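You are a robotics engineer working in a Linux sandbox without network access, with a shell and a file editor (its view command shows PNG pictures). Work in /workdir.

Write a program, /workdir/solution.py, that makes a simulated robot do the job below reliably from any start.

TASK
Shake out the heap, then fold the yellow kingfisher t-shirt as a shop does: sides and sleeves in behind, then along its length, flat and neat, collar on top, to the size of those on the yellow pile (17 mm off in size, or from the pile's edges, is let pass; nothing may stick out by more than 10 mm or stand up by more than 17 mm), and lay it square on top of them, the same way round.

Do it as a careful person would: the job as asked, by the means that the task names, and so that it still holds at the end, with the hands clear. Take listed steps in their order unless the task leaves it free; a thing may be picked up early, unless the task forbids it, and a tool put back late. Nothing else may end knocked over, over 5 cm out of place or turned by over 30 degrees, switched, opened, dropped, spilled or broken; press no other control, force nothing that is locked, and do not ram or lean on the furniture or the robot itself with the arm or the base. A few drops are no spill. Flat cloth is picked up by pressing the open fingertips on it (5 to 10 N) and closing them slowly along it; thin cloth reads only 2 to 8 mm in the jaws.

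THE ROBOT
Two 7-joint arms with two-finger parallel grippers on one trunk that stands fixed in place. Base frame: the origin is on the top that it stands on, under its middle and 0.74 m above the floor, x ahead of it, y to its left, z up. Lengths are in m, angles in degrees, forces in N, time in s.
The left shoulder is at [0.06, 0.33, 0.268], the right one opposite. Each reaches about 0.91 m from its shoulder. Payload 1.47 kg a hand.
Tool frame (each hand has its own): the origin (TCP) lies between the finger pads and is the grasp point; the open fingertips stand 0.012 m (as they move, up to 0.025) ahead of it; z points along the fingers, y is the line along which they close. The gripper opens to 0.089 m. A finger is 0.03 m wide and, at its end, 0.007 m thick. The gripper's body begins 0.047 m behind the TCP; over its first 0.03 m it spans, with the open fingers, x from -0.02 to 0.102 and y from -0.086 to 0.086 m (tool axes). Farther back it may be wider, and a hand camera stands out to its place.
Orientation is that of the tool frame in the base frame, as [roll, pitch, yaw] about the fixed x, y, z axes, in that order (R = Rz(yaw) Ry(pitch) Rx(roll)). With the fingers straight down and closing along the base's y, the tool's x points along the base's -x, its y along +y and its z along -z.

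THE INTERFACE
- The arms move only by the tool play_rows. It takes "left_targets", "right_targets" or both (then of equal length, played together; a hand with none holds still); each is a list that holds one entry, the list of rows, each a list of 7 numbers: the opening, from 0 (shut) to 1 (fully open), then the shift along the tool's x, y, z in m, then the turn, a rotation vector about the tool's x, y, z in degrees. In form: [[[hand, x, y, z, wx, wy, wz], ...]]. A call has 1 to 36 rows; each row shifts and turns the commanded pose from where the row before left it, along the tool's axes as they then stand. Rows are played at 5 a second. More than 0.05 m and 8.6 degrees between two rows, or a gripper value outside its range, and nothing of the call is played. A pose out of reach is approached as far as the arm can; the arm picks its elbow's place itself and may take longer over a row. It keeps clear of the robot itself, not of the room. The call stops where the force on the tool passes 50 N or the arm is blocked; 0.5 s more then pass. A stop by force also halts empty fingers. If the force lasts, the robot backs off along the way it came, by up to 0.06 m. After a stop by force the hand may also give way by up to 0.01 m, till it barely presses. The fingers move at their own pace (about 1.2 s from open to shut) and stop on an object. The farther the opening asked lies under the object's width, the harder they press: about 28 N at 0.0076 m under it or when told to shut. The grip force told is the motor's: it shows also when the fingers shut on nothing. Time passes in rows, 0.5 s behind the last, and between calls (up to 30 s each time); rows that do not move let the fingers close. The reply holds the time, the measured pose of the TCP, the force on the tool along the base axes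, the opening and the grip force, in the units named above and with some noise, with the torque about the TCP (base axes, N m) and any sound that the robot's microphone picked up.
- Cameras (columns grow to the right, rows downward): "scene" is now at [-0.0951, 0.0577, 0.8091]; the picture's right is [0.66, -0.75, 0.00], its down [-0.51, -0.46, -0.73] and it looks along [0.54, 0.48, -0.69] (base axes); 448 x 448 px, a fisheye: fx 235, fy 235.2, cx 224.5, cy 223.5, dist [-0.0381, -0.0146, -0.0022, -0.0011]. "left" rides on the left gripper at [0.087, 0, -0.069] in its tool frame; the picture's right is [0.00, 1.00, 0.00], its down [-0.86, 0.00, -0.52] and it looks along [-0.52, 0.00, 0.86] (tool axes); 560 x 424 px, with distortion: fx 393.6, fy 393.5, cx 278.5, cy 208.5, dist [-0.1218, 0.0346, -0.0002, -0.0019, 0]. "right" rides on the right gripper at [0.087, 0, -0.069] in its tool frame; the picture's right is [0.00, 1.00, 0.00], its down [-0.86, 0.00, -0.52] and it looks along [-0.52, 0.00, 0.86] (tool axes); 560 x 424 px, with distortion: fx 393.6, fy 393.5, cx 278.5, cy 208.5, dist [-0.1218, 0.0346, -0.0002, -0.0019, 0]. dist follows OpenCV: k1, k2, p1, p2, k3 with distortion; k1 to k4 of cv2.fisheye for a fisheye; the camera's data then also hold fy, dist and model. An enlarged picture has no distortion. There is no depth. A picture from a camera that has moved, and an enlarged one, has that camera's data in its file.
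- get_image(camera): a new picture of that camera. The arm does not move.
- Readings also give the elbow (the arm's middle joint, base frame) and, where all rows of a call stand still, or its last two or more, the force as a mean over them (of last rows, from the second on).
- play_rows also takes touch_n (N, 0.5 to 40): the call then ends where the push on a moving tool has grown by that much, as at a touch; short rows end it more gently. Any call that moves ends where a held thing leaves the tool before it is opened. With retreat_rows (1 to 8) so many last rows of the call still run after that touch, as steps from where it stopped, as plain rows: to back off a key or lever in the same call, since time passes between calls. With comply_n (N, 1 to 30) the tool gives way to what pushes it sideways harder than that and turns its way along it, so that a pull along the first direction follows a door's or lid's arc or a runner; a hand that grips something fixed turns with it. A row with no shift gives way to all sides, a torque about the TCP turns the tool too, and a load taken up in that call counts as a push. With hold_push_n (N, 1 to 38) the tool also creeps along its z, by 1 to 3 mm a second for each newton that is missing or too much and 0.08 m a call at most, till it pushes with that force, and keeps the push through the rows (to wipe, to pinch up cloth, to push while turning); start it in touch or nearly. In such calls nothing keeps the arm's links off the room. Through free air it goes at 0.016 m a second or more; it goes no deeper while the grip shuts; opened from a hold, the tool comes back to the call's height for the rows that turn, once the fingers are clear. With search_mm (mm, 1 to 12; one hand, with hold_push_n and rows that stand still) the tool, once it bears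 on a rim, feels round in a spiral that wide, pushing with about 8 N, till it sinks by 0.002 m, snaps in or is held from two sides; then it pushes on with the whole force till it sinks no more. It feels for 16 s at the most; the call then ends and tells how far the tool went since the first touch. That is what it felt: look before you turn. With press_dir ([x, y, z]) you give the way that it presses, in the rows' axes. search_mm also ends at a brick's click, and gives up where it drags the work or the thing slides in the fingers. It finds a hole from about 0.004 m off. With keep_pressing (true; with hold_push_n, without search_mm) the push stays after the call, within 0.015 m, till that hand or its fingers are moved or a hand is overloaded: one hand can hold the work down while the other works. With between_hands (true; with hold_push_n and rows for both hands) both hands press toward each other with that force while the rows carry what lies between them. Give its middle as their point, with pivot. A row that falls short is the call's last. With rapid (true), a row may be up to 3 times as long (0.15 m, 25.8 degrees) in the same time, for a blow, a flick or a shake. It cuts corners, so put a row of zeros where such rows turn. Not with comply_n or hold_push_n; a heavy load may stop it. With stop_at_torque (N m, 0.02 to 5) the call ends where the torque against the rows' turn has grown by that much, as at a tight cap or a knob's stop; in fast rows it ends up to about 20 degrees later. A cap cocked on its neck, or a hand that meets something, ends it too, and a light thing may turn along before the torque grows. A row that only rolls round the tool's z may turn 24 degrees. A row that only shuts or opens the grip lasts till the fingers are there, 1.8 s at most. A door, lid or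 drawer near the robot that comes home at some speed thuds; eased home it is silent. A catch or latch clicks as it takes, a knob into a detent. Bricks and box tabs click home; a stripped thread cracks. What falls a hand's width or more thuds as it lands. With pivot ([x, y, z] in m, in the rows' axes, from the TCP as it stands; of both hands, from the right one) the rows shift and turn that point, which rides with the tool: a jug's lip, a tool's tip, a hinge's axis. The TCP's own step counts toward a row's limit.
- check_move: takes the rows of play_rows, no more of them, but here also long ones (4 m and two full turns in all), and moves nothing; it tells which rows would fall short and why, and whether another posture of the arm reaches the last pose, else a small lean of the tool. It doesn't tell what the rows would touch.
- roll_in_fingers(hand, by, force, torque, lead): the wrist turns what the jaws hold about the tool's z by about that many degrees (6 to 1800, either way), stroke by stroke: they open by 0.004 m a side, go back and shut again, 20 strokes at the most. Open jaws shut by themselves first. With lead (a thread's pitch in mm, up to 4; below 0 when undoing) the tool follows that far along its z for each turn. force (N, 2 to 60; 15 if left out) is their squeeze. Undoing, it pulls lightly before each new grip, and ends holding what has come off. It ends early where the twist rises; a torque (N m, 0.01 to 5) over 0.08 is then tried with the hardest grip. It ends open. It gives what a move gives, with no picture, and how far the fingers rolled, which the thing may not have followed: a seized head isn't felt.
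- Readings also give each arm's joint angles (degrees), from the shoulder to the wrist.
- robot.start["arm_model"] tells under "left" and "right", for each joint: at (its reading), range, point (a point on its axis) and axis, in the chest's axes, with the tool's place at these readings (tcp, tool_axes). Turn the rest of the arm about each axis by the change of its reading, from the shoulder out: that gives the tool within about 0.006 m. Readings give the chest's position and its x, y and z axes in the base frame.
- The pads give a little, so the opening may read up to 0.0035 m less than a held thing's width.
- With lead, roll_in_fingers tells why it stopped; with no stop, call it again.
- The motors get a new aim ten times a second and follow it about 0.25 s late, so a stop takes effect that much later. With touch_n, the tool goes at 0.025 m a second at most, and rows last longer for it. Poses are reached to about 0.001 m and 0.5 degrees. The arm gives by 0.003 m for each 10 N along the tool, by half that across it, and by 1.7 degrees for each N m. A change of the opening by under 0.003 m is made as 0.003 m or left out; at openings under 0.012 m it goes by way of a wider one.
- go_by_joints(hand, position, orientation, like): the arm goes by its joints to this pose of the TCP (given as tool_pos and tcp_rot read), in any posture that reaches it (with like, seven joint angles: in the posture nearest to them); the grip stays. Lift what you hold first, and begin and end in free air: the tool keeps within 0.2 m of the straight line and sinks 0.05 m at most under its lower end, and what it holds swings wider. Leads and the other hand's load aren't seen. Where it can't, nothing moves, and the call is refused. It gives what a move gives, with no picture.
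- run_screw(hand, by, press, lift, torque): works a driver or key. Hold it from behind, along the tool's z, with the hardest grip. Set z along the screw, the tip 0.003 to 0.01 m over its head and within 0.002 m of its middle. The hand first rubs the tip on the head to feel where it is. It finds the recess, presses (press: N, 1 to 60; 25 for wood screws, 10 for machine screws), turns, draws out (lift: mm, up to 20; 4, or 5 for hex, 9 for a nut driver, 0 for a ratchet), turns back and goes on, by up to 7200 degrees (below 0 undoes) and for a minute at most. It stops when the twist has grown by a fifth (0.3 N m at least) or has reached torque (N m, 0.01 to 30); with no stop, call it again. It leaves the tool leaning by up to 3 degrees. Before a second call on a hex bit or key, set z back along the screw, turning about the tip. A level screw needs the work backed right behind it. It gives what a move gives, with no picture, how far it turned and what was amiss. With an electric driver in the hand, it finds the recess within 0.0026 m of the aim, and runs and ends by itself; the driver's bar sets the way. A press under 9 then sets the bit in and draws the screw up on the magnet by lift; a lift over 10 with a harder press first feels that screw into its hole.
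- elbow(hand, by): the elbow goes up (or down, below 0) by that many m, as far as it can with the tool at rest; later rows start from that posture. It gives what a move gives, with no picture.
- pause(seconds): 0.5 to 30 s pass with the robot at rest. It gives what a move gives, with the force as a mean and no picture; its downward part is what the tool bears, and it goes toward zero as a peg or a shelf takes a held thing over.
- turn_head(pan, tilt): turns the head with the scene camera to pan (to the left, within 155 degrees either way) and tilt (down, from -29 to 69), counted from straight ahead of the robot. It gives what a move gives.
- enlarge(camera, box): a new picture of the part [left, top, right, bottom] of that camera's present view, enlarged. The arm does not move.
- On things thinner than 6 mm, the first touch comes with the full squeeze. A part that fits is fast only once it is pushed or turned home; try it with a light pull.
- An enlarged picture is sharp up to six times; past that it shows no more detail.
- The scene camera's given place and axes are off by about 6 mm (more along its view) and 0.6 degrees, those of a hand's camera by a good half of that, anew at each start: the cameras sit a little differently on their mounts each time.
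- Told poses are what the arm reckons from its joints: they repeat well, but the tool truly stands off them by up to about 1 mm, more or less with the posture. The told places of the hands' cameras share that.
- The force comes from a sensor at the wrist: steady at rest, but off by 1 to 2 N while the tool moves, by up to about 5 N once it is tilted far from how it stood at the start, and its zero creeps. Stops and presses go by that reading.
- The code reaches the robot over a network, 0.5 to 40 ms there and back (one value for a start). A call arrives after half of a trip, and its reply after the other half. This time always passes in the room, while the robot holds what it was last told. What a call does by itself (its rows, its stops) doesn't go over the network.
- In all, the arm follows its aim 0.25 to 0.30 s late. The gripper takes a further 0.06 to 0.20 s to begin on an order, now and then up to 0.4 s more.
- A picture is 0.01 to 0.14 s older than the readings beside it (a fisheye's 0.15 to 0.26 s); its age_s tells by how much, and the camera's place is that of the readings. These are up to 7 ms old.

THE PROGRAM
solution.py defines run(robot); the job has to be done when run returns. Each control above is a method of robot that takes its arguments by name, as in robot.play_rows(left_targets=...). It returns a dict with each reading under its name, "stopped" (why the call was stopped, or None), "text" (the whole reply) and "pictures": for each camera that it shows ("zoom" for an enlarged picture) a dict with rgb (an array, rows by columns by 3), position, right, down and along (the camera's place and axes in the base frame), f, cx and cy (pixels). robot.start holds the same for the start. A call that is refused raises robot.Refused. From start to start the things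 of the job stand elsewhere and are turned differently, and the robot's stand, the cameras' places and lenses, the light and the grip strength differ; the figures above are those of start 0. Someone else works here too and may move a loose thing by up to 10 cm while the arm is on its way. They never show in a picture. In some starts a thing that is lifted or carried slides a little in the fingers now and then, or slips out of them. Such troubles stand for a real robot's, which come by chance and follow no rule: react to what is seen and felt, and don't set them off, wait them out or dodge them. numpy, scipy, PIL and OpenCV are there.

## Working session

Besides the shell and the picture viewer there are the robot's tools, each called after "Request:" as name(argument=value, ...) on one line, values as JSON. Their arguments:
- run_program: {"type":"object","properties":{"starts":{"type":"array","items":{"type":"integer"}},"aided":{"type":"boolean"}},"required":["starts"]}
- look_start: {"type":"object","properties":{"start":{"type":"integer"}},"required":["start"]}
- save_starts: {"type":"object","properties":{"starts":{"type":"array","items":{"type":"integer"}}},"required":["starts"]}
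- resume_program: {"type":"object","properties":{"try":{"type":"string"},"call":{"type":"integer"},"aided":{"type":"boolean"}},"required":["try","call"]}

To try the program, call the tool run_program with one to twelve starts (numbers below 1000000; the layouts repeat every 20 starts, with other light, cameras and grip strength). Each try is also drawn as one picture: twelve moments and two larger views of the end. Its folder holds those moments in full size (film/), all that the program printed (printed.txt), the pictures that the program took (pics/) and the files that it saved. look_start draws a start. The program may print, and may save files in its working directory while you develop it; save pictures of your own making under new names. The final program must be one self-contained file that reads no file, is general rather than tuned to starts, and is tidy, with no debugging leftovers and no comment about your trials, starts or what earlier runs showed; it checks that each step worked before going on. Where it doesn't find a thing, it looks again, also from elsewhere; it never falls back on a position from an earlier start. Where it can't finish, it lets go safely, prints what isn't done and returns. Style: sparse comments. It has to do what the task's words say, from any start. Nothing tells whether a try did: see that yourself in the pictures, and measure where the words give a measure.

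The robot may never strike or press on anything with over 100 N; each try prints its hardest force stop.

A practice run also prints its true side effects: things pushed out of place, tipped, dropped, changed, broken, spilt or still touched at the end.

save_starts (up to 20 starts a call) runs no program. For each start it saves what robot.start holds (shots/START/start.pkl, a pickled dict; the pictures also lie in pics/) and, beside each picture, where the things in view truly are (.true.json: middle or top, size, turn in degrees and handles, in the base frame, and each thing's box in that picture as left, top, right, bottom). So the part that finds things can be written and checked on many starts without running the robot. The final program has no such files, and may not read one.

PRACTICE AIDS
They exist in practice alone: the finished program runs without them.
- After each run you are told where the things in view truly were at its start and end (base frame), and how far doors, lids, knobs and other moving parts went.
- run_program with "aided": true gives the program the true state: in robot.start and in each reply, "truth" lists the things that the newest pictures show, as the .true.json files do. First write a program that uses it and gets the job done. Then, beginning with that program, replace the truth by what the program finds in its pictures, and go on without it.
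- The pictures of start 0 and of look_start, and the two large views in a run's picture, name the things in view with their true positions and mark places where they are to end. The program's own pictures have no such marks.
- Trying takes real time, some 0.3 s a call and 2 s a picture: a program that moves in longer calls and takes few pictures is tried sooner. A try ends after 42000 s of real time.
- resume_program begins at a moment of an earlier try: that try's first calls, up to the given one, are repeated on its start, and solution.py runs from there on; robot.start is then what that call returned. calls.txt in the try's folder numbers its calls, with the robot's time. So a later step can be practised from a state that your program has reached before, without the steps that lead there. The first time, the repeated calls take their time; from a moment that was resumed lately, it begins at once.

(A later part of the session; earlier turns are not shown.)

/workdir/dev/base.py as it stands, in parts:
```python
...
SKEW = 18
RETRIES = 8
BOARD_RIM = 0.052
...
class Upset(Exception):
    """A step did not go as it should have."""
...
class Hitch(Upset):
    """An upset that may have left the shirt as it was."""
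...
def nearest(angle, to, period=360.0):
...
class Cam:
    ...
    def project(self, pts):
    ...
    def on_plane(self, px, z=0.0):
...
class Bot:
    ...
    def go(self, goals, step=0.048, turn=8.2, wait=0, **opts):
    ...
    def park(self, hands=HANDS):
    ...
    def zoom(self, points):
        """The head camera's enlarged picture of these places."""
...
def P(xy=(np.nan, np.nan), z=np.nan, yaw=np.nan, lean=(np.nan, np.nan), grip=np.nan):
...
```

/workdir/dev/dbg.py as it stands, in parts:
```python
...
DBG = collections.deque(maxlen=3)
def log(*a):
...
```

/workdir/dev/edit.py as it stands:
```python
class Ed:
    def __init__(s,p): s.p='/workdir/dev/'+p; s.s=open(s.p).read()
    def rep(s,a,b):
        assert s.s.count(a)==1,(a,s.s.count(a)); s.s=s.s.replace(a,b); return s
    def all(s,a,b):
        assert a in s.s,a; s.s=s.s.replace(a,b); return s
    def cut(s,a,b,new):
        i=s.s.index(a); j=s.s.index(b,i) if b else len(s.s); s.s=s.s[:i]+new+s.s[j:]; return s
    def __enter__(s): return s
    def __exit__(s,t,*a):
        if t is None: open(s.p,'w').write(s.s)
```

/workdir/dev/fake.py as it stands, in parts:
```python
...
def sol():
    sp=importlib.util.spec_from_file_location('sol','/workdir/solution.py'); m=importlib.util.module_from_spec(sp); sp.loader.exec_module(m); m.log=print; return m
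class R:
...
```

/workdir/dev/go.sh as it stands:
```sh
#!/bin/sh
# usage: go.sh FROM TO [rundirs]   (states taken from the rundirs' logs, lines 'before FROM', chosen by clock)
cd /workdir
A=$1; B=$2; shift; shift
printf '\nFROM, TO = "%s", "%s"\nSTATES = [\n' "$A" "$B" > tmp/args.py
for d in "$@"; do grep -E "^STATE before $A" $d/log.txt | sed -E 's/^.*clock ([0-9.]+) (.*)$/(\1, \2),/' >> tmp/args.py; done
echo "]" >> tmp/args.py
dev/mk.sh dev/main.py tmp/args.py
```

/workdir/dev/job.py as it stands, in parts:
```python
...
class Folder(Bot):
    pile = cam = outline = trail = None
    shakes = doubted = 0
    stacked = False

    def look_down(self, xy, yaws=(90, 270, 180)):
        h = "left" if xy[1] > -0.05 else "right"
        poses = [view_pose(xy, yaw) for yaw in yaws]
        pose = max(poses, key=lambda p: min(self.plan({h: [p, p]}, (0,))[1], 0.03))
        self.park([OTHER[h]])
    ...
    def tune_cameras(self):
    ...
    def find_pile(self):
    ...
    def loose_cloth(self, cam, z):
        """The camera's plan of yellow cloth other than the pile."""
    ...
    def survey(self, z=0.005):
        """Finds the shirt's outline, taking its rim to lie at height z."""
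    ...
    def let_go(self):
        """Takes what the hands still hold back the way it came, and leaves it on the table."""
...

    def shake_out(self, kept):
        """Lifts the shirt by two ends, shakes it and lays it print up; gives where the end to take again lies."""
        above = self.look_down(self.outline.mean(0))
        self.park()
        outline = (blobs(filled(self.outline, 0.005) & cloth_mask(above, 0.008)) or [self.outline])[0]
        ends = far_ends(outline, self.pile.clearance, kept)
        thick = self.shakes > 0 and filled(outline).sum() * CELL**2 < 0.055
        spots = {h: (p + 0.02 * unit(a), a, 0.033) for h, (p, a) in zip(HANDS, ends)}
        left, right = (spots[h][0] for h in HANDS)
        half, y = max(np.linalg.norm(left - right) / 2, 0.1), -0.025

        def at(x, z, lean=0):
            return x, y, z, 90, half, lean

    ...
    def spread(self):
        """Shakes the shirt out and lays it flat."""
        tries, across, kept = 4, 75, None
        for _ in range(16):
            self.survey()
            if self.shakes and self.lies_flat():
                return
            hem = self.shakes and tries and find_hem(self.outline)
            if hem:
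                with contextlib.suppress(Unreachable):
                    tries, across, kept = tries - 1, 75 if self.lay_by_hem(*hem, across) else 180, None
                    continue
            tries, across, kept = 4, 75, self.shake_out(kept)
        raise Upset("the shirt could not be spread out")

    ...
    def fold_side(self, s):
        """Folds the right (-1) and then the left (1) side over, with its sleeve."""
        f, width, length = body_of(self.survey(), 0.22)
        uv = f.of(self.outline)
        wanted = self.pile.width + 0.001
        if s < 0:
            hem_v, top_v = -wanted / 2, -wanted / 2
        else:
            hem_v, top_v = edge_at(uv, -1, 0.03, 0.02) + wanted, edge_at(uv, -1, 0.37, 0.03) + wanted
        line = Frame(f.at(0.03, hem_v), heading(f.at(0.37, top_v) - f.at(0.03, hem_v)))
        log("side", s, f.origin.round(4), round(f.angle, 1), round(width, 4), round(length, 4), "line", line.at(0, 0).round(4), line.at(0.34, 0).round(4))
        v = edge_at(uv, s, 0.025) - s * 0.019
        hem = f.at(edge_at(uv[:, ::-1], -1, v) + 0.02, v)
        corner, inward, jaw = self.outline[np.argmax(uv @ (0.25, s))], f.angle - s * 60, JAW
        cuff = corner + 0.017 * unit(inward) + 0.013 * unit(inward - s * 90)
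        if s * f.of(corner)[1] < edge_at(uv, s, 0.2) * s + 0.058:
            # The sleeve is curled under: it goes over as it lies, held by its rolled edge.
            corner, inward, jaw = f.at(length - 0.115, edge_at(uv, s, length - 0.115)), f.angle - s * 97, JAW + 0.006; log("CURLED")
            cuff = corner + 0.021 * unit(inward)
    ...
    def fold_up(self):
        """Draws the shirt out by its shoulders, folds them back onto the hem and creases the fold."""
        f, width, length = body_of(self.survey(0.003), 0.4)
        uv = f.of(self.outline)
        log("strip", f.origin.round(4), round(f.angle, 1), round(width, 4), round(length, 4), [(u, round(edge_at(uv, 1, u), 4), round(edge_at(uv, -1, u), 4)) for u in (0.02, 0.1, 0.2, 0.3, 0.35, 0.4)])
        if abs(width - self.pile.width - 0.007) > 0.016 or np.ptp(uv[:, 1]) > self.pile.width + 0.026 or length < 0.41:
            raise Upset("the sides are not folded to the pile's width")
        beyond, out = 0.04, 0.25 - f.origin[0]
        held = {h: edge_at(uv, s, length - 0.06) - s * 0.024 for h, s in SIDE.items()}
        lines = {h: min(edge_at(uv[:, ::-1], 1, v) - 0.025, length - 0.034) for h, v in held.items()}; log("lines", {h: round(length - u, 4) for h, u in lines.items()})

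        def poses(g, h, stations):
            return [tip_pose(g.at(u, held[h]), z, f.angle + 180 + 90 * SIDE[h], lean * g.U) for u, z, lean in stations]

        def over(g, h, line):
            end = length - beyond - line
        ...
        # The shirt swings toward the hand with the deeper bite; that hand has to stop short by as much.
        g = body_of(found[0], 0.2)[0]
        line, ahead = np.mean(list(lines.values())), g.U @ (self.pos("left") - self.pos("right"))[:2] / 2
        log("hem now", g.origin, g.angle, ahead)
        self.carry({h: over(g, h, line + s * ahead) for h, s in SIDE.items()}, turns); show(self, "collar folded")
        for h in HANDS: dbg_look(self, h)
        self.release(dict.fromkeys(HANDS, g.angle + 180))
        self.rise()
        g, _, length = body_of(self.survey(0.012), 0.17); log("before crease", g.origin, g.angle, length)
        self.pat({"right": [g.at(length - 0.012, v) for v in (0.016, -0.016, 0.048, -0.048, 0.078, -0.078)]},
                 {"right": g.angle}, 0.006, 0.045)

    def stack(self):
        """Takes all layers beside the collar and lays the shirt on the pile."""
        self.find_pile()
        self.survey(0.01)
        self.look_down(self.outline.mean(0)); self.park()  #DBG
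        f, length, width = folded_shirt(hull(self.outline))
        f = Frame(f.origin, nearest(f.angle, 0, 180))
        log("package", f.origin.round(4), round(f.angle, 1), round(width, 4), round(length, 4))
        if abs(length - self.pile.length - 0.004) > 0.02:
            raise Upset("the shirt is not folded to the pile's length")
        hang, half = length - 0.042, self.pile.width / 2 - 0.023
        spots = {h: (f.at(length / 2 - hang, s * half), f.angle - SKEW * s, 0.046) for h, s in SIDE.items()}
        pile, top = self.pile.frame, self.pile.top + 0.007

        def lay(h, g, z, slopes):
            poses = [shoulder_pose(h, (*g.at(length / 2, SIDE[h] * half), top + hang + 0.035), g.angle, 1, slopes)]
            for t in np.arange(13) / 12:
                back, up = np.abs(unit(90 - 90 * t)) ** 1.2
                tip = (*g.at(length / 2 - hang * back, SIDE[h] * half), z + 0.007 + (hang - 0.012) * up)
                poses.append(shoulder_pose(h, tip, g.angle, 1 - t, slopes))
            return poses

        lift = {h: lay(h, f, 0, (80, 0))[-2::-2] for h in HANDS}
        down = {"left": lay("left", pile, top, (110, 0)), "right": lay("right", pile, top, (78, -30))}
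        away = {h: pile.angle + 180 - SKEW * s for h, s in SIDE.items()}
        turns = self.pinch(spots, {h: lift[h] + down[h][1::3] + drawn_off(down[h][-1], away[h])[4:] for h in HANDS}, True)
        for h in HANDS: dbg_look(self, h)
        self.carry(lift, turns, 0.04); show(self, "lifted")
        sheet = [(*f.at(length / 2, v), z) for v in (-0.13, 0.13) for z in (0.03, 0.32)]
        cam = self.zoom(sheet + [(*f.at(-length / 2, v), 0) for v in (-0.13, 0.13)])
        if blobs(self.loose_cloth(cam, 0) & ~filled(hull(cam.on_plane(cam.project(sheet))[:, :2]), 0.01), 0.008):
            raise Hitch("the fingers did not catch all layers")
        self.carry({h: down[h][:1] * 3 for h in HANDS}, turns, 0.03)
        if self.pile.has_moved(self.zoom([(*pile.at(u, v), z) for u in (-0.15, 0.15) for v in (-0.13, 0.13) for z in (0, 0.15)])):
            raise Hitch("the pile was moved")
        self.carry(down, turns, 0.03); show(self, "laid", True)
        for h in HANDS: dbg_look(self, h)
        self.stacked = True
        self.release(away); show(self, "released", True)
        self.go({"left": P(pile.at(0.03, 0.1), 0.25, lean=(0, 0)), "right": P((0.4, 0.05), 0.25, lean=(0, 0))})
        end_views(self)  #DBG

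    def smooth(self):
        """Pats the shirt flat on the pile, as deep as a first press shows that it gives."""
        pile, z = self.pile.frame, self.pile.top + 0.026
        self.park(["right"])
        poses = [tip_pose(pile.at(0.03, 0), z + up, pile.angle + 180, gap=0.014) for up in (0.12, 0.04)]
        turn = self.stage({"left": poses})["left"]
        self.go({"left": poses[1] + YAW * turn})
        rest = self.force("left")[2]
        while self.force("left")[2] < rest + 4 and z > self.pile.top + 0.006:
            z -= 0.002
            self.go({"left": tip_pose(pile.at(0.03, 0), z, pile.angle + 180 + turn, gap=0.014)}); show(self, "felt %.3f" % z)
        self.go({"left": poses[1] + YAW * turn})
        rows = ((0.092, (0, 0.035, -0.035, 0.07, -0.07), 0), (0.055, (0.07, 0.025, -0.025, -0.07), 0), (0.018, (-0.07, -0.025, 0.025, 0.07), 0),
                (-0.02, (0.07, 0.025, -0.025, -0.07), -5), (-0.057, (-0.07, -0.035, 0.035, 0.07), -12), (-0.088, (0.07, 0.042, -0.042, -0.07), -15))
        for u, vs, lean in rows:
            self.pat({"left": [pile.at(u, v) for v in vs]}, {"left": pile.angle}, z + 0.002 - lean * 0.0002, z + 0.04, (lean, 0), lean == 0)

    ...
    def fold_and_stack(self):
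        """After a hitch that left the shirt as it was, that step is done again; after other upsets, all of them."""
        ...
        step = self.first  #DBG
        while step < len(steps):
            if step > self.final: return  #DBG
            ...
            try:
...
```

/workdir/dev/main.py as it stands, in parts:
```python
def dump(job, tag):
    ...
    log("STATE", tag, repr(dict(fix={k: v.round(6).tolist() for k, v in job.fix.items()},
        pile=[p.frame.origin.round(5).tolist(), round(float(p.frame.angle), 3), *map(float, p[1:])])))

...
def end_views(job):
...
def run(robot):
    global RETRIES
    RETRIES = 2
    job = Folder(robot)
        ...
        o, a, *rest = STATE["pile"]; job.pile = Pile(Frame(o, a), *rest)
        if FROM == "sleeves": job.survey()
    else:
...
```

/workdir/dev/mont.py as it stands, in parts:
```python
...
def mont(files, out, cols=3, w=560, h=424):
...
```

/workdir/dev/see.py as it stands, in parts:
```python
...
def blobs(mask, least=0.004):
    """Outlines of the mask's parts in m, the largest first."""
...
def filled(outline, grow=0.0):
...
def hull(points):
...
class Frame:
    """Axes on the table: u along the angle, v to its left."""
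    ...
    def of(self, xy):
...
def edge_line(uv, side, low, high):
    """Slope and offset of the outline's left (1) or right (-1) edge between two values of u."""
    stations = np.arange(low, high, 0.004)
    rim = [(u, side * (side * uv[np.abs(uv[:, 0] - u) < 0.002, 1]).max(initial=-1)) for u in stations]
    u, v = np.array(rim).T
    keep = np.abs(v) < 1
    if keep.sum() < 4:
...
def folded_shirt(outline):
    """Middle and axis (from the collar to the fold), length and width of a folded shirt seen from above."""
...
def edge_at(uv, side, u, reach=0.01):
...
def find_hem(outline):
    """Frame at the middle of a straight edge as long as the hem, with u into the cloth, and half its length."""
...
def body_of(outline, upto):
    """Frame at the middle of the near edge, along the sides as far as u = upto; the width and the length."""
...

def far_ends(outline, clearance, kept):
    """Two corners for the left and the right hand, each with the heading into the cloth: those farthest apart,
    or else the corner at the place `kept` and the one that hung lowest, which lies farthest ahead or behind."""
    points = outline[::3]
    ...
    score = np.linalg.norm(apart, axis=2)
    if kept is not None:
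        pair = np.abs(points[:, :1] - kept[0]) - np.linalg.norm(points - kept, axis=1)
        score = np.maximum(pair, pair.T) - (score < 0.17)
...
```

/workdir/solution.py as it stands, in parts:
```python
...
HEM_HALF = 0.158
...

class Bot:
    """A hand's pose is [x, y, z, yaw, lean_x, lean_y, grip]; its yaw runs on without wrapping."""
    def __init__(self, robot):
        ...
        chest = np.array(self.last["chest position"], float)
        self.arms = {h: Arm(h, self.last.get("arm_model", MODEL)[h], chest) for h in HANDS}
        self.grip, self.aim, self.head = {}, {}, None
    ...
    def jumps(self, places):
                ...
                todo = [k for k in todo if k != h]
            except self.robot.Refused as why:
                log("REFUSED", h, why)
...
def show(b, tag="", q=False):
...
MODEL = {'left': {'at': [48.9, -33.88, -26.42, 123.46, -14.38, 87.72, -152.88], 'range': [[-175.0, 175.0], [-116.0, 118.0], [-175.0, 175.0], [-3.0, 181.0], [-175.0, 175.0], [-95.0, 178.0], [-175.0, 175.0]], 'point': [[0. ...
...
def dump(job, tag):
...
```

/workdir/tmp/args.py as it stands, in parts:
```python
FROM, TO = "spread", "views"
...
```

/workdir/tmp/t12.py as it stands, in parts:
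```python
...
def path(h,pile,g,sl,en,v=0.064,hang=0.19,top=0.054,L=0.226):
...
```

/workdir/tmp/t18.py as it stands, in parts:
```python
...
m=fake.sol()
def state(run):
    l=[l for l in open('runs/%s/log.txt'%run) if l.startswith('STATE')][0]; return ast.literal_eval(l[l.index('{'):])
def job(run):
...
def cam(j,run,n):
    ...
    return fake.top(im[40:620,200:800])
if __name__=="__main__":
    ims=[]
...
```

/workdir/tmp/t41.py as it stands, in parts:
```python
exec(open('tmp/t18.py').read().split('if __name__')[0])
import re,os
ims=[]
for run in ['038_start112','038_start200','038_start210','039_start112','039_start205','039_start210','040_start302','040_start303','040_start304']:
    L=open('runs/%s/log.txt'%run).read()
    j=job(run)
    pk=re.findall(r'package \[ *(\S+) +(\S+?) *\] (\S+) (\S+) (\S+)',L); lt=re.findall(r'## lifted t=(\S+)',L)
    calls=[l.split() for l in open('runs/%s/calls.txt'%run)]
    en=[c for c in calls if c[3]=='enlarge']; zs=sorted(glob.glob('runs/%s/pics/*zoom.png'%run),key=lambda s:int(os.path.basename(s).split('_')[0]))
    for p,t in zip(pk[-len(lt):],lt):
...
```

View /workdir/tmp/m.jpg

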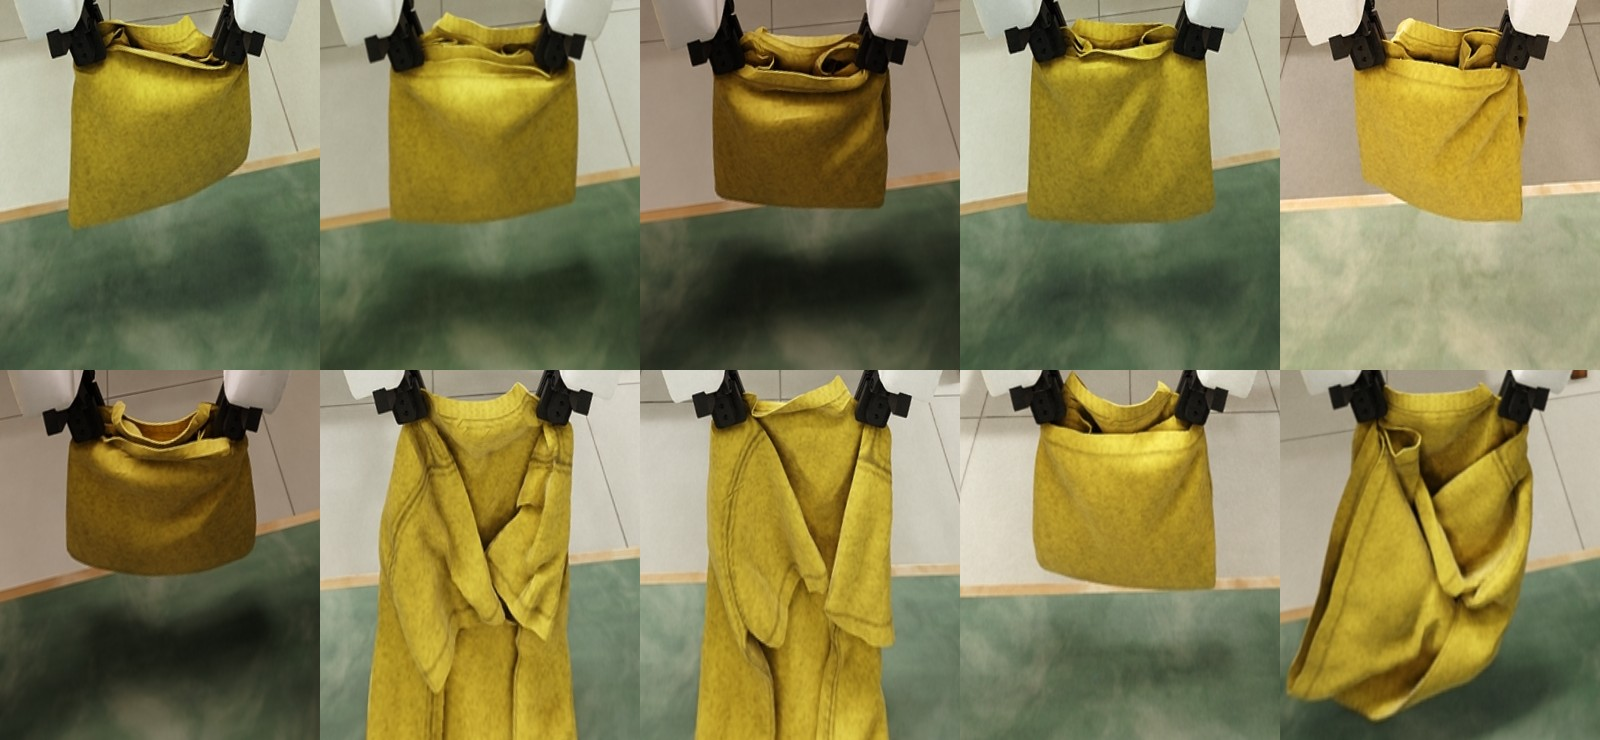

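```bash
cd /workdir && cat > tmp/t42.py <<'E'
exec(open('tmp/t18.py').read().split('if __name__')[0])
import re,os
ims=[]
for run in ['038_start112','038_start200','038_start210','039_start112','039_start205','039_start210','040_start302','040_start303','040_start304']:
    L=open('runs/%s/log.txt'%run).read()
    j=job(run)
    pk=re.findall(r'package \[ *(\S+) +(\S+?) *\] (\S+) (\S+) (\S+)',L); lt=re.findall(r'## lifted t=(\S+)',L)
    calls=[l.split() for l in open('runs/%s/calls.txt'%run)]
    en=[c for c in calls if c[3]=='enlarge']; zs=sorted(glob.glob('runs/%s/pics/*zoom.png'%run),key=lambda s:int(os.path.basename(s).split('_')[0]))
    for p,t in zip(pk[-len(lt):],lt):
        k=[i for i,c in enumerate(en) if abs(float(c[1])-float(t))<0.3][0]
        num=lambda k:int(os.path.basename(zs[k]).split('_')[0])
        c=cam(j,run,num(k-2)); o=m.blobs(j.loose_cloth(c,0.01))[0]
        f,length,width=m.folded_shirt(m.hull(o)); f=m.Frame(f.origin,m.nearest(f.angle,0,180))
        uv=f.of(o); half=j.pile.width/2-0.023
        b=[[round(1000*(m.edge_at(uv[:,::-1],-1,s*v,0.008)+length/2)) for v in (half,half+0.008)] for s in (1,-1)]
        c2=cam(j,run,num(k))
        out=[]
        for z0 in (0.03,0.055):
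            sheet=[(*f.at(length/2,v),z) for v in (-0.12,0.12) for z in (z0,0.32)]
            bl=m.blobs(j.loose_cloth(c2,0)&~m.filled(m.hull(c2.on_plane(c2.project(sheet))[:,:2]),0.01),0.0001)
            out.append([round(m.filled(x).sum()/1e6,4) for x in bl])
        print(run,round(length,4),round(width,4),b,out)
        u,v=np.meshgrid(np.arange(0.15,-0.15,-0.0008),np.arange(0.13,-0.13,-0.0008),indexing='ij')
        pts=np.dstack([f.origin+u[...,None]*f.U+v[...,None]*f.V,np.full(u.shape,0.01)])
        ims.append(np.ascontiguousarray(cv2.remap(c.rgb,c.project(pts).astype(np.float32),None,cv2.INTER_LINEAR)[:,:,::-1]))
mont.mont(ims,'tmp/m.jpg',5,325,375)
E
python3 tmp/t42.py
```

```text
038_start112 0.2215 0.1849 [[2, 2], [11, 13]] [[], []]
038_start200 0.2212 0.1942 [[9, 10], [14, 11]] [[], []]
038_start210 0.2161 0.1816 [[8, 9], [0, 1]] [[], []]
039_start112 0.225 0.1889 [[3, 7], [3, 4]] [[np.float64(0.001)], [np.float64(0.001)]]
039_start205 0.2194 0.1786 [[2, 4], [6, 7]] [[], []]
039_start210 0.2174 0.1959 [[0, 0], [4, 4]] [[], []]
040_start302 0.229 0.1881 [[10, 11], [18, 22]] [[np.float64(0.0382)], [np.float64(0.0421)]]
040_start302 0.2257 0.1793 [[14, 17], [23, 20]] [[np.float64(0.0345)], [np.float64(0.038)]]
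040_start303 0.228 0.1878 [[19, 21], [11, 11]] [[], []]
040_start304 0.2291 0.1926 [[13, 14], [17, 18]] [[np.float64(0.0041)], [np.float64(0.008)]]
```

View /workdir/tmp/m.jpg

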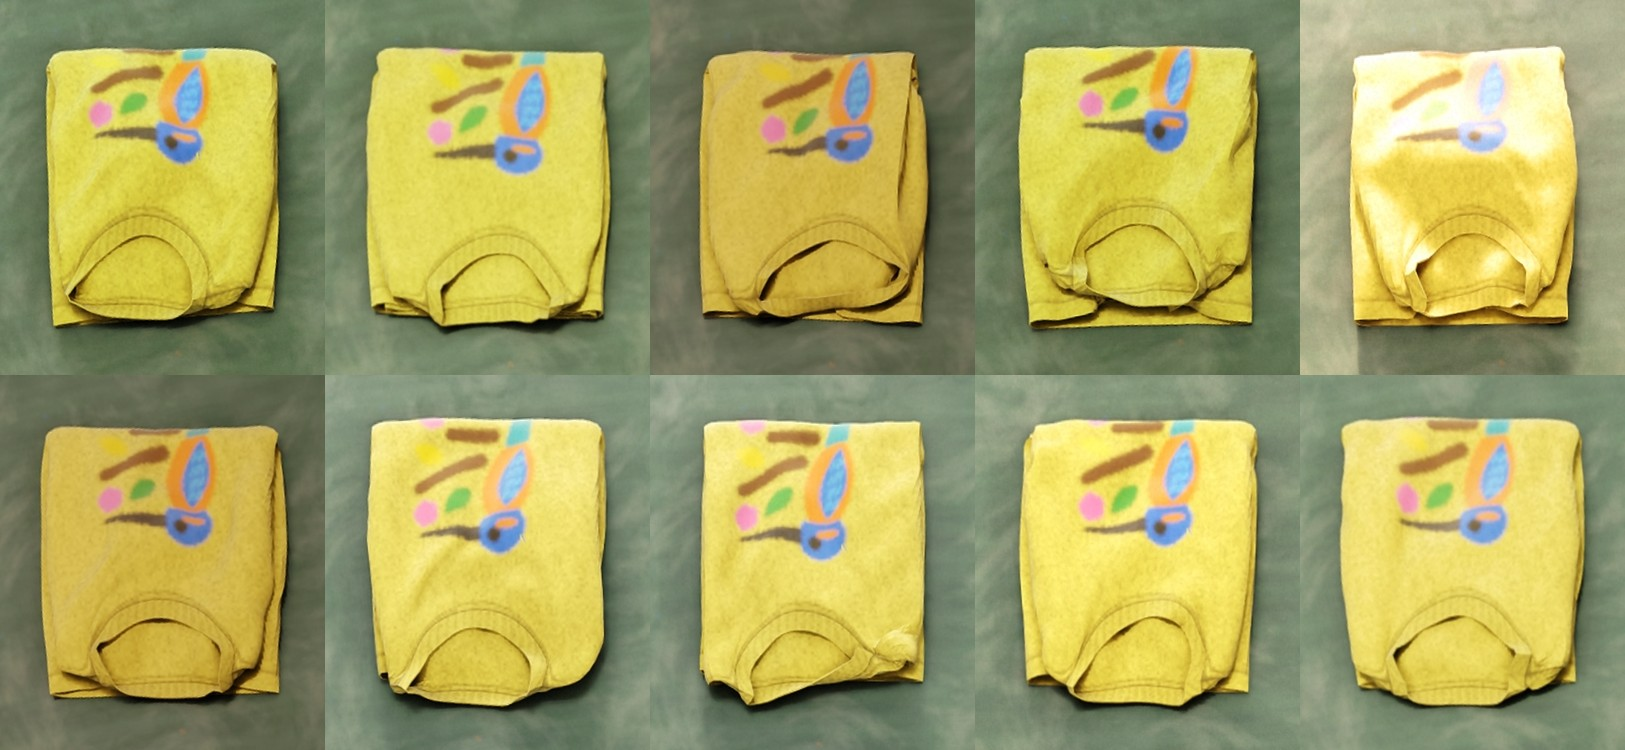

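```bash
cd /workdir && for d in runs/040_start30[234]; do grep -E -A3 "^strip|^lines|^hem now|^## collar folded|^before crease|^package" $d/log.txt | grep -E "^strip|^lines|^hem now|^before crease|^package|^    T" | cut -c1-200; echo; done
```

```text
strip [ 0.1026 -0.0127] -5.9 0.185 0.4411 [(0.02, (0.0891), (-0.0847)), (0.1, (0.0924), (-0.0902)), (0.2, (0.0932), (-0.0935)), (0.3, (0.0919), (-0.0914)), (0.35, (0.0903), (-0.0903)), (0.4, (0.0817),
lines {'left': (0.034), 'right': (0.0371)}
hem now [ 0.24215785 -0.03716622] -5.538390488504543 0.002030144295149177
    T [[0.269, -0.053, 0.015], [0.252, -0.006, 0.009], [0.361, -0.083, 0.013], [0.35, -0.048, 0.016]] neck [0.24, -0.023, 0.024] open 0.26 top 0.041
before crease [ 0.21854052 -0.03777423] -3.724613296331354 0.2292132964082489
package [ 0.3304 -0.0462] -5.0 0.1881 0.229
strip [ 0.1016 -0.0232] -1.1 0.1784 0.4395 [(0.02, (0.0886), (-0.0885)), (0.1, (0.0891), (-0.089)), (0.2, (0.089), (-0.0898)), (0.3, (0.089), (-0.0894)), (0.35, (0.0906), (-0.0901)), (0.4, (0.0892), (
lines {'left': (0.034), 'right': (0.0444)}
hem now [ 0.24680832 -0.02250312] -1.9449775244557461 0.0035998187569105233
    T [[0.247, -0.045, 0.009], [0.249, 0.001, 0.015], [0.317, -0.085, 0.011], [0.319, 0.03, 0.016]] neck [0.25, -0.012, 0.023] open 0.24 top 0.041
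before crease [ 0.23526406 -0.02141881] -2.238113716517449 0.2143927676558559
package [ 0.3363 -0.0254] -1.7 0.1793 0.2257

strip [ 0.0996 -0.0067] -0.5 0.1842 0.448 [(0.02, (0.0862), (-0.0902)), (0.1, (0.0916), (-0.0916)), (0.2, (0.0925), (-0.0945)), (0.3, (0.0921), (-0.0908)), (0.35, (0.0882), (-0.0907)), (0.4, (0.0853),
lines {'left': (0.0357), 'right': (0.0383)}
hem now [0.24558921 0.00869803] -3.1013273645833075 -0.0013791256512413576
    T [[0.27, -0.006, 0.006], [0.261, 0.038, 0.013], [0.385, -0.027, 0.013], [0.336, 0.057, 0.03]] neck [0.243, 0.01, 0.025] open 0.26 top 0.054
before crease [0.22819353 0.00845177] -1.6960055280490527 0.2287357594097065
package [0.3446 0.0052] -1.5 0.1878 0.228

strip [ 0.0974 -0.0222] -6.9 0.1878 0.4476 [(0.02, (0.093), (-0.0843)), (0.1, (0.0939), (-0.0929)), (0.2, (0.0939), (-0.0951)), (0.3, (0.0941), (-0.0902)), (0.35, (0.0935), (-0.0946)), (0.4, (0.09), (
lines {'left': (0.0346), 'right': (0.0468)}
hem now [ 0.24710084 -0.0249079 ] -10.47903258364911 0.0016498832766769043
    T [[0.267, -0.047, 0.004], [0.268, -0.01, 0.014], [0.376, -0.069, 0.01], [0.341, 0.008, 0.019]] neck [0.252, -0.019, 0.029] open 0.26 top 0.051
before crease [ 0.22760858 -0.0176904 ] -11.781286861747093 0.23011535959389962
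package [ 0.3413 -0.0403] -10.1 0.1926 0.2291
```

```bash
cd /workdir && grep -h "^side 1" runs/03[6-9]_*/log.txt runs/040_*/log.txt | cut -c1-70; cat > tmp/ed41.py <<'E'
import sys; sys.path.insert(0,'dev')
from edit import Ed
with Ed('see.py') as e:
    e.rep('''    rim = [(u, side * (side * uv[np.abs(uv[:, 0] - u) < 0.002, 1]).max(initial=-1)) for u in stations]
    u, v = np.array(rim).T
''','''    v = np.array([side * (side * uv[np.abs(uv[:, 0] - at) < 0.002, 1]).max(initial=-1) for at in u])
''')
    e.rep("    stations = np.arange(low, high, 0.004)\n","    u = np.arange(low, high, 0.004)\n")
    e.rep('''def far_ends(outline, clearance, kept):
    """Two corners for the left and the right hand, each with the heading into the cloth: those farthest apart,
    or else the corner at the place `kept` and the one that hung lowest, which lies farthest ahead or behind."""''',
'''def far_ends(outline, clearance, hem, kept):
    """Two corners for the left and the right hand, each with the heading into the cloth.

    These are the cuffs if the hem is known; else the corner at the place `kept` and the one that hung
    lowest, which lies farthest ahead or behind; else those farthest apart.
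    """''')
    e.rep('''    if kept is not None:
        pair''','''    if hem:
        score = np.abs(apart @ hem[0].V)
    elif kept is not None:
        pair''')
with Ed('job.py') as e:
    e.rep("def shake_out(self, kept):","def shake_out(self, hem, kept):")
    e.rep("far_ends(outline, self.pile.clearance, kept)","far_ends(outline, self.pile.clearance, hem, kept)")
    e.rep('''            hem = self.shakes and tries and find_hem(self.outline)
            if hem:''','''            hem = self.shakes and find_hem(self.outline)
            if hem and tries:''')
    e.rep("self.shake_out(kept)","self.shake_out(hem, kept)")
    e.rep("beyond, out = 0.04,","beyond, out = 0.031,")
    e.rep('''        g, _, length = body_of(self.survey(0.012), 0.17); log("before crease", g.origin, g.angle, length)
''','''        hem = g.origin
        g, _, length = body_of(self.survey(0.012), 0.17); log("before crease", g.origin, g.angle, length)
        self.lower_half = length - g.of(hem)[0]
''')
    e.rep('''        hang, half = length - 0.042, self.pile.width / 2 - 0.023
''','''        hang = np.clip(self.lower_half - 0.035, length - 0.058, length - 0.042); log("hem behind tips", length - self.lower_half, "line", length - hang)
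        half = self.pile.width / 2 - 0.023
''')
    e.rep("pile = cam = outline = trail = None","pile = cam = outline = trail = lower_half = None")
    e.rep("for v in (-0.13, 0.13) for z in (0.03, 0.32)]","for v in (-0.12, 0.12) for z in (0.05, 0.32)]")
    e.rep('''0.01), 0.008):
            raise Hitch("the fingers did not catch all layers")''','''0.01), 0.003):
            raise Upset("the fingers did not catch all layers")''')
    e.rep('''        self.go({"left": P(pile.at(0.03, 0.1), 0.25, lean=(0, 0)), "right": P((0.4, 0.05), 0.25, lean=(0, 0))})
        end_views(self)  #DBG
''','')
    e.rep('''        self.park(["right"])
        poses = [tip''','''        self.go({"left": P(pile.at(0.03, 0.1), 0.25, lean=(0, 0)), "right": P((0.4, 0.05), 0.25, lean=(0, 0))})
        end_views(self)  #DBG
        self.park(["right"])
        poses = [tip''')
    e.rep("        while step < len(steps):","        while not self.stacked:")
with Ed('main.py') as e:
    e.rep("*map(float, p[1:])])))","*map(float, p[1:])], under=job.lower_half and float(job.lower_half))))")
    e.rep('''        if FROM == "sleeves"''','''        job.lower_half = STATE.get("under") or 0.205
        if FROM == "sleeves"''')
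E
python3 tmp/ed41.py && dev/go.sh spread views && cat tmp/t36.py | head -60
```

```text
side 1 [0.1079 0.0255] -1.4 0.2582 0.4387 line [0.1393 0.0824] [0.4792
side 1 [0.0985 0.0214] -2.0 0.2591 0.4461 line [0.1306 0.0813] [0.4704
side 1 [0.1012 0.0242] -7.0 0.2441 0.4407 line [0.1379 0.0772] [0.4747
side 1 [0.1094 0.018 ] -5.9 0.2502 0.4403 line [0.145  0.0704] [0.4829
side 1 [0.1069 0.0115] -4.5 0.2433 0.4444 line [0.1411 0.0643] [0.4793
side 1 [0.0978 0.0184] -6.3 0.2455 0.4451 line [0.1341 0.074 ] [0.4726
side 1 [0.0956 0.0234] 1.3 0.2542 0.4399 line [0.1243 0.0812] [0.4643 
side 1 [0.0961 0.0186] -10.5 0.2517 0.4413 line [0.1361 0.0695] [0.472
side 1 [0.1059 0.0237] -6.2 0.2516 0.4441 line [0.1421 0.0786] [0.4801
side 1 [0.1    0.0146] -0.9 0.2541 0.4408 line [0.1309 0.0685] [0.4708
side 1 [0.101  0.0281] -1.3 0.2492 0.4478 line [0.1323 0.0853] [0.4723
side 1 [0.1023 0.0166] -8.5 0.2537 0.4481 line [0.1404 0.0687] [0.4773
import sys; sys.path.insert(0,'/workdir/tmp')
from t20 import *
L=[]
def lg(*a):
    s=' '.join(str(x) for x in a).replace('np.float64','')
    if s.startswith(('stage room','ELBOW')): print('  ',s[:170])
m.log=lg
for run,hem1,hem2,n,h,st,dr,pk in (('039_start210',64,86,129,149,169,180,203),('039_start205',62,85,116,137,159,170,193),('039_start112',64,86,252,271,290,300,322)):
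    r,j,P=mk(run); print('==',run)
    for k,sh,ac in ((hem1,0,75),(hem2,1,180)):
        m.print_share=lambda *a,**k:sh
        r.scene=P+'%03d_zoom.png'%k; j.survey(); print('hem',k); j.lay_by_hem(*m.find_hem(j.outline),ac)
    print('right'); r.scene=P+'%03d_zoom.png'%n; j.fold_side(-1)
    print('left'); r.scene=P+'%03d_zoom.png'%h; j.fold_side(1)
    print('up'); r.scene=P+'%03d_zoom.png'%st; z=j.zoom; cnt=[0]
    def zoom(p):
        cnt[0]+=1
        if cnt[0]==2: r.scene=P+'%03d_zoom.png'%dr
        c=z(p)
        if cnt[0]==2: r.scene=P+'%03d_zoom.png'%pk
        return c
    j.zoom=zoom; j.fold_up(); j.zoom=z
    print('stack')
    try: j.stack()
    except m.Upset as e: print('UPSET',e)
```

```bash
cd /workdir && cat > tmp/ed42.py <<'E'
import sys; sys.path.insert(0,'dev')
from edit import Ed
with Ed('job.py') as e:
    e.rep('''            hem_v, top_v = -wanted / 2, -wanted / 2
        else:
''','''            hem_v, top_v = -wanted / 2, -wanted / 2
        elif abs(width - HEM_HALF - wanted / 2) > 0.025:
            raise Upset("the right side did not stay folded")
        else:
''')
E
python3 tmp/ed42.py
cat > dev/final.py <<'E'


def run(robot):
    folder = Folder(robot)
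    try:
        folder.tune_cameras()
        folder.find_pile()
        folder.fold_and_stack()
        folder.smooth()
        faults = folder.faults()
    except (Upset, robot.Refused) as why:
        folder.let_go()
        faults = [f"the shirt is {'not smoothed' if folder.stacked else 'not folded onto the pile'}: {why}"]
    for fault in faults:
        print("Not done:", fault)
E
cat > dev/strip.py <<'E'
import re,ast,sys
D='/workdir/dev/'
src={n:open(D+n+'.py').read() for n in ('base','arm','stage','see','job','final')}
i=src['base'].index('class Bot:'); k=src['base'].index('def P(')
head,bot,pose=src['base'][:i],src['base'][i:k],src['base'][k:]
doc='''"""Folds the heaped yellow t-shirt and lays it on the yellow pile.

The shirt is shaken out by its cuffs, hung by its hem and laid face down. Its sides are folded in to the
pile's width, its shoulders are folded back onto the hem, and both hands carry it to the pile.
"""
'''
s=doc+'\n\n\n'.join(p.strip('\n') for p in (head,src['see'],src['arm'],src['stage'],pose,bot,src['job'],src['final']))+'\n'
out=[]
for l in s.split('\n'):
    t=l.strip()
    if t.endswith('#DBG') or re.match(r'(log|show|dbg_look)\(',t) or re.match(r'for h in \w+: dbg_look',t): continue
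    out.append(re.sub(r'; (log|show|dbg_look)\(.*$','',l))
s='\n'.join(out)
s=s.replace('self.last.get("arm_model", MODEL)','self.last["arm_model"]')
s=s.replace('except self.robot.Refused as why:','except self.robot.Refused:')
tree=ast.parse(s)
names=[n.id for n in ast.walk(tree) if isinstance(n,ast.Name) and isinstance(n.ctx,ast.Load)]+[n.attr for n in ast.walk(tree) if isinstance(n,ast.Attribute) and isinstance(n.ctx,ast.Load)]
for n in ast.walk(tree):
    if isinstance(n,(ast.FunctionDef,ast.ClassDef)) and n.name not in names and n.name not in('run','__init__'): print('unused def',n.name)
    if isinstance(n,ast.Name) and isinstance(n.ctx,ast.Store) and n.id not in names and n.id!='_': print('unused name',n.id)
    if isinstance(n,ast.FunctionDef):
        loads={x.id for x in ast.walk(n) if isinstance(x,ast.Name) and isinstance(x.ctx,ast.Load)}
        for x in ast.walk(n):
            if isinstance(x,ast.Name) and isinstance(x.ctx,ast.Store) and x.id not in loads and x.id!='_': print('unused local',n.name,x.id)
            if isinstance(x,ast.arg) and x.arg not in loads and x.arg!='self': print('unused arg',n.name,x.arg)
for w in ('log(','show(','dbg','DBG','truth','MODEL','NAMES','dump('):
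    for l in s.split('\n'):
        if w in l and 'np.log(' not in l: print('LEFT',l)
print(len(s.split('\n')),'lines; longest',max(map(len,s.split('\n'))))
open(sys.argv[1] if len(sys.argv)>1 else '/workdir/solution.py','w').write(s)
E
python3 dev/strip.py tmp/final.py; dev/go.sh spread views; python3 tmp/t36.py 2>&1 | tail -50 | cut -c1-150; python3 -c "import pyflakes" 
```

```text
unused local stack width
1190 lines; longest 148
== 039_start210
hem 64
   stage room 0.011 {'left': ([14.0, -21.0, 25.0, 149.0, 11.0, 50.0, -56.0], (-180.0)), 'right': ([29.0, -24.0, 0.0, 154.0, -0.0, 50.0, -65.0], (180.0
hem 86
   stage room -0.002 {'left': ([28.0, -41.0, 25.0, 162.0, 19.0, 57.0, 36.0], (-180.0)), 'right': ([31.0, 41.0, 25.0, 75.0, -17.0, 68.0, 58.0], (0.0))}
right
   stage room 0.026 {'left': ([0.0, 23.0, 75.0, 121.0, -27.0, 56.0, 106.0], (0.0)), 'right': ([30.0, -26.0, -25.0, 154.0, -14.0, 51.0, 56.0], (0.0))}
left
   stage room 0.013 {'left': ([28.0, -0.0, 0.0, 131.0, 0.0, 49.0, 10.0], (0.0)), 'right': ([0.0, 23.0, 75.0, 121.0, -27.0, 56.0, 101.0], (0.0))}
up
   stage room 0.008 {'left': ([-9.0, 33.0, 50.0, 98.0, -28.0, 62.0, 131.0], (0.0)), 'right': ([-8.0, 7.0, 25.0, 123.0, -4.0, 51.0, 118.0], (0.0))}
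   stage room 0.061 {'right': ([38.0, 4.0, 0.0, 126.0, -0.0, 50.0, 51.0], (0.0))}
stack
   stage room 0.100 {'left': ([41.0, -22.0, 0.0, 120.0, 16.0, 70.0, -52.0], (0.0))}
   stage room 0.005 {'left': ([75.0, -27.0, -25.0, 154.0, -14.0, 52.0, 121.0], (180.0)), 'right': ([53.0, -37.0, 0.0, 163.0, -0.0, 54.0, -43.0], (0.0)
UPSET the fingers did not catch all layers
== 039_start205
hem 62
   stage room 0.023 {'left': ([3.0, -22.0, 25.0, 151.0, 12.0, 50.0, -67.0], (-180.0)), 'right': ([33.0, -12.0, 0.0, 143.0, -0.0, 49.0, -61.0], (180.00
hem 85
   stage room -0.002 {'left': ([28.0, -41.0, 25.0, 162.0, 19.0, 57.0, 38.0], (-180.0)), 'right': ([48.0, 39.0, 0.0, 74.0, 0.0, 67.0, 47.0], (0.0))}
right
   stage room 0.021 {'left': ([0.0, 23.0, 75.0, 121.0, -27.0, 56.0, 99.0], (0.0)), 'right': ([44.0, -12.0, -25.0, 142.0, -7.0, 49.0, 17.0], (0.0))}
left
   stage room 0.013 {'left': ([47.0, -11.0, -25.0, 141.0, -6.0, 49.0, 21.0], (0.0)), 'right': ([0.0, 23.0, 75.0, 121.0, -27.0, 56.0, 89.0], (0.0))}
up
   stage room 0.016 {'left': ([-20.0, 23.0, 50.0, 110.0, -21.0, 57.0, 131.0], (0.0)), 'right': ([-22.0, 21.0, 50.0, 112.0, -19.0, 56.0, 126.0], (0.0))
   stage room 0.070 {'right': ([42.0, 11.0, 0.0, 117.0, -0.0, 52.0, 46.0], (0.0))}
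stack
   stage room 0.100 {'left': ([35.0, -26.0, 0.0, 122.0, 17.0, 73.0, -58.0], (0.0))}
   stage room 0.002 {'left': ([100.0, -47.0, -50.0, 157.0, -39.0, 64.0, 149.0], (180.0)), 'right': ([51.0, -33.0, 0.0, 160.0, -0.0, 53.0, 126.0], (-18
UPSET the fingers did not catch all layers
== 039_start112
hem 64
   stage room 0.012 {'left': ([13.0, -21.0, 25.0, 150.0, 11.0, 50.0, -58.0], (-180.0)), 'right': ([30.0, -24.0, 0.0, 154.0, -0.0, 50.0, -63.0], (180.0
   ! right t=11.9 [0.202 0.05  0.09 ] elbow 0.047 miss 0.003 [-36. -14. 106. 136.  17.  46.  57.]
hem 86
   stage room -0.003 {'left': ([28.0, -41.0, 25.0, 162.0, 19.0, 57.0, 37.0], (-180.0)), 'right': ([31.0, 41.0, 25.0, 75.0, -17.0, 68.0, 58.0], (0.0))}
right
   stage room 0.033 {'left': ([0.0, 23.0, 75.0, 121.0, -27.0, 56.0, 106.0], (0.0)), 'right': ([35.0, -22.0, -25.0, 151.0, -12.0, 50.0, 54.0], (0.0))}
left
   stage room 0.012 {'left': ([46.0, -9.0, -25.0, 140.0, -5.0, 49.0, 49.0], (0.0)), 'right': ([0.0, 23.0, 75.0, 121.0, -27.0, 56.0, 97.0], (0.0))}
up
   stage room 0.013 {'left': ([-12.0, 31.0, 50.0, 101.0, -27.0, 61.0, 132.0], (0.0)), 'right': ([-29.0, 9.0, 50.0, 124.0, -8.0, 51.0, 121.0], (0.0))}
   stage room 0.065 {'right': ([42.0, 7.0, 0.0, 121.0, -0.0, 51.0, 50.0], (0.0))}
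stack
   stage room 0.100 {'left': ([38.0, -27.0, 0.0, 123.0, 16.0, 72.0, -55.0], (0.0))}
   stage room 0.004 {'left': ([101.0, -49.0, -50.0, 157.0, -40.0, 65.0, 146.0], (180.0)), 'right': ([54.0, -35.0, 0.0, 161.0, -0.0, 53.0, -45.0], (0.0
UPSET the fingers did not catch all layersTraceback (most recent call last):
  File "<string>", line 1, in <module>
    import pyflakes
ModuleNotFoundError: No module named 'pyflakes'
```

```bash
cd /workdir && cat > tmp/ed43.py <<'E'
import sys; sys.path.insert(0,'dev')
from edit import Ed
with Ed('job.py') as e:
    e.rep('''        if abs(length - self.pile.length - 0.004) > 0.02:
            raise Upset("the shirt is not folded to the pile's length")''','''        if max(abs(length - self.pile.length - 0.004), abs(width - self.pile.width - 0.004)) > 0.02:
            raise Upset("the shirt is not folded to the pile's size")''')
    e.rep("for _ in range(16):","for _ in range(ROUNDS):")
with Ed('base.py') as e:
    e.rep("RETRIES = 8","RETRIES, ROUNDS = 8, 16")
with Ed('main.py') as e:
    e.rep("    global RETRIES\n    RETRIES = 2","    global RETRIES, ROUNDS\n    RETRIES, ROUNDS = 1, 8")
E
python3 tmp/ed43.py; python3 dev/strip.py tmp/final.py; dev/go.sh spread views; cp dev/job.py tmp/job_041.py
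```

```text
1190 lines; longest 148
```

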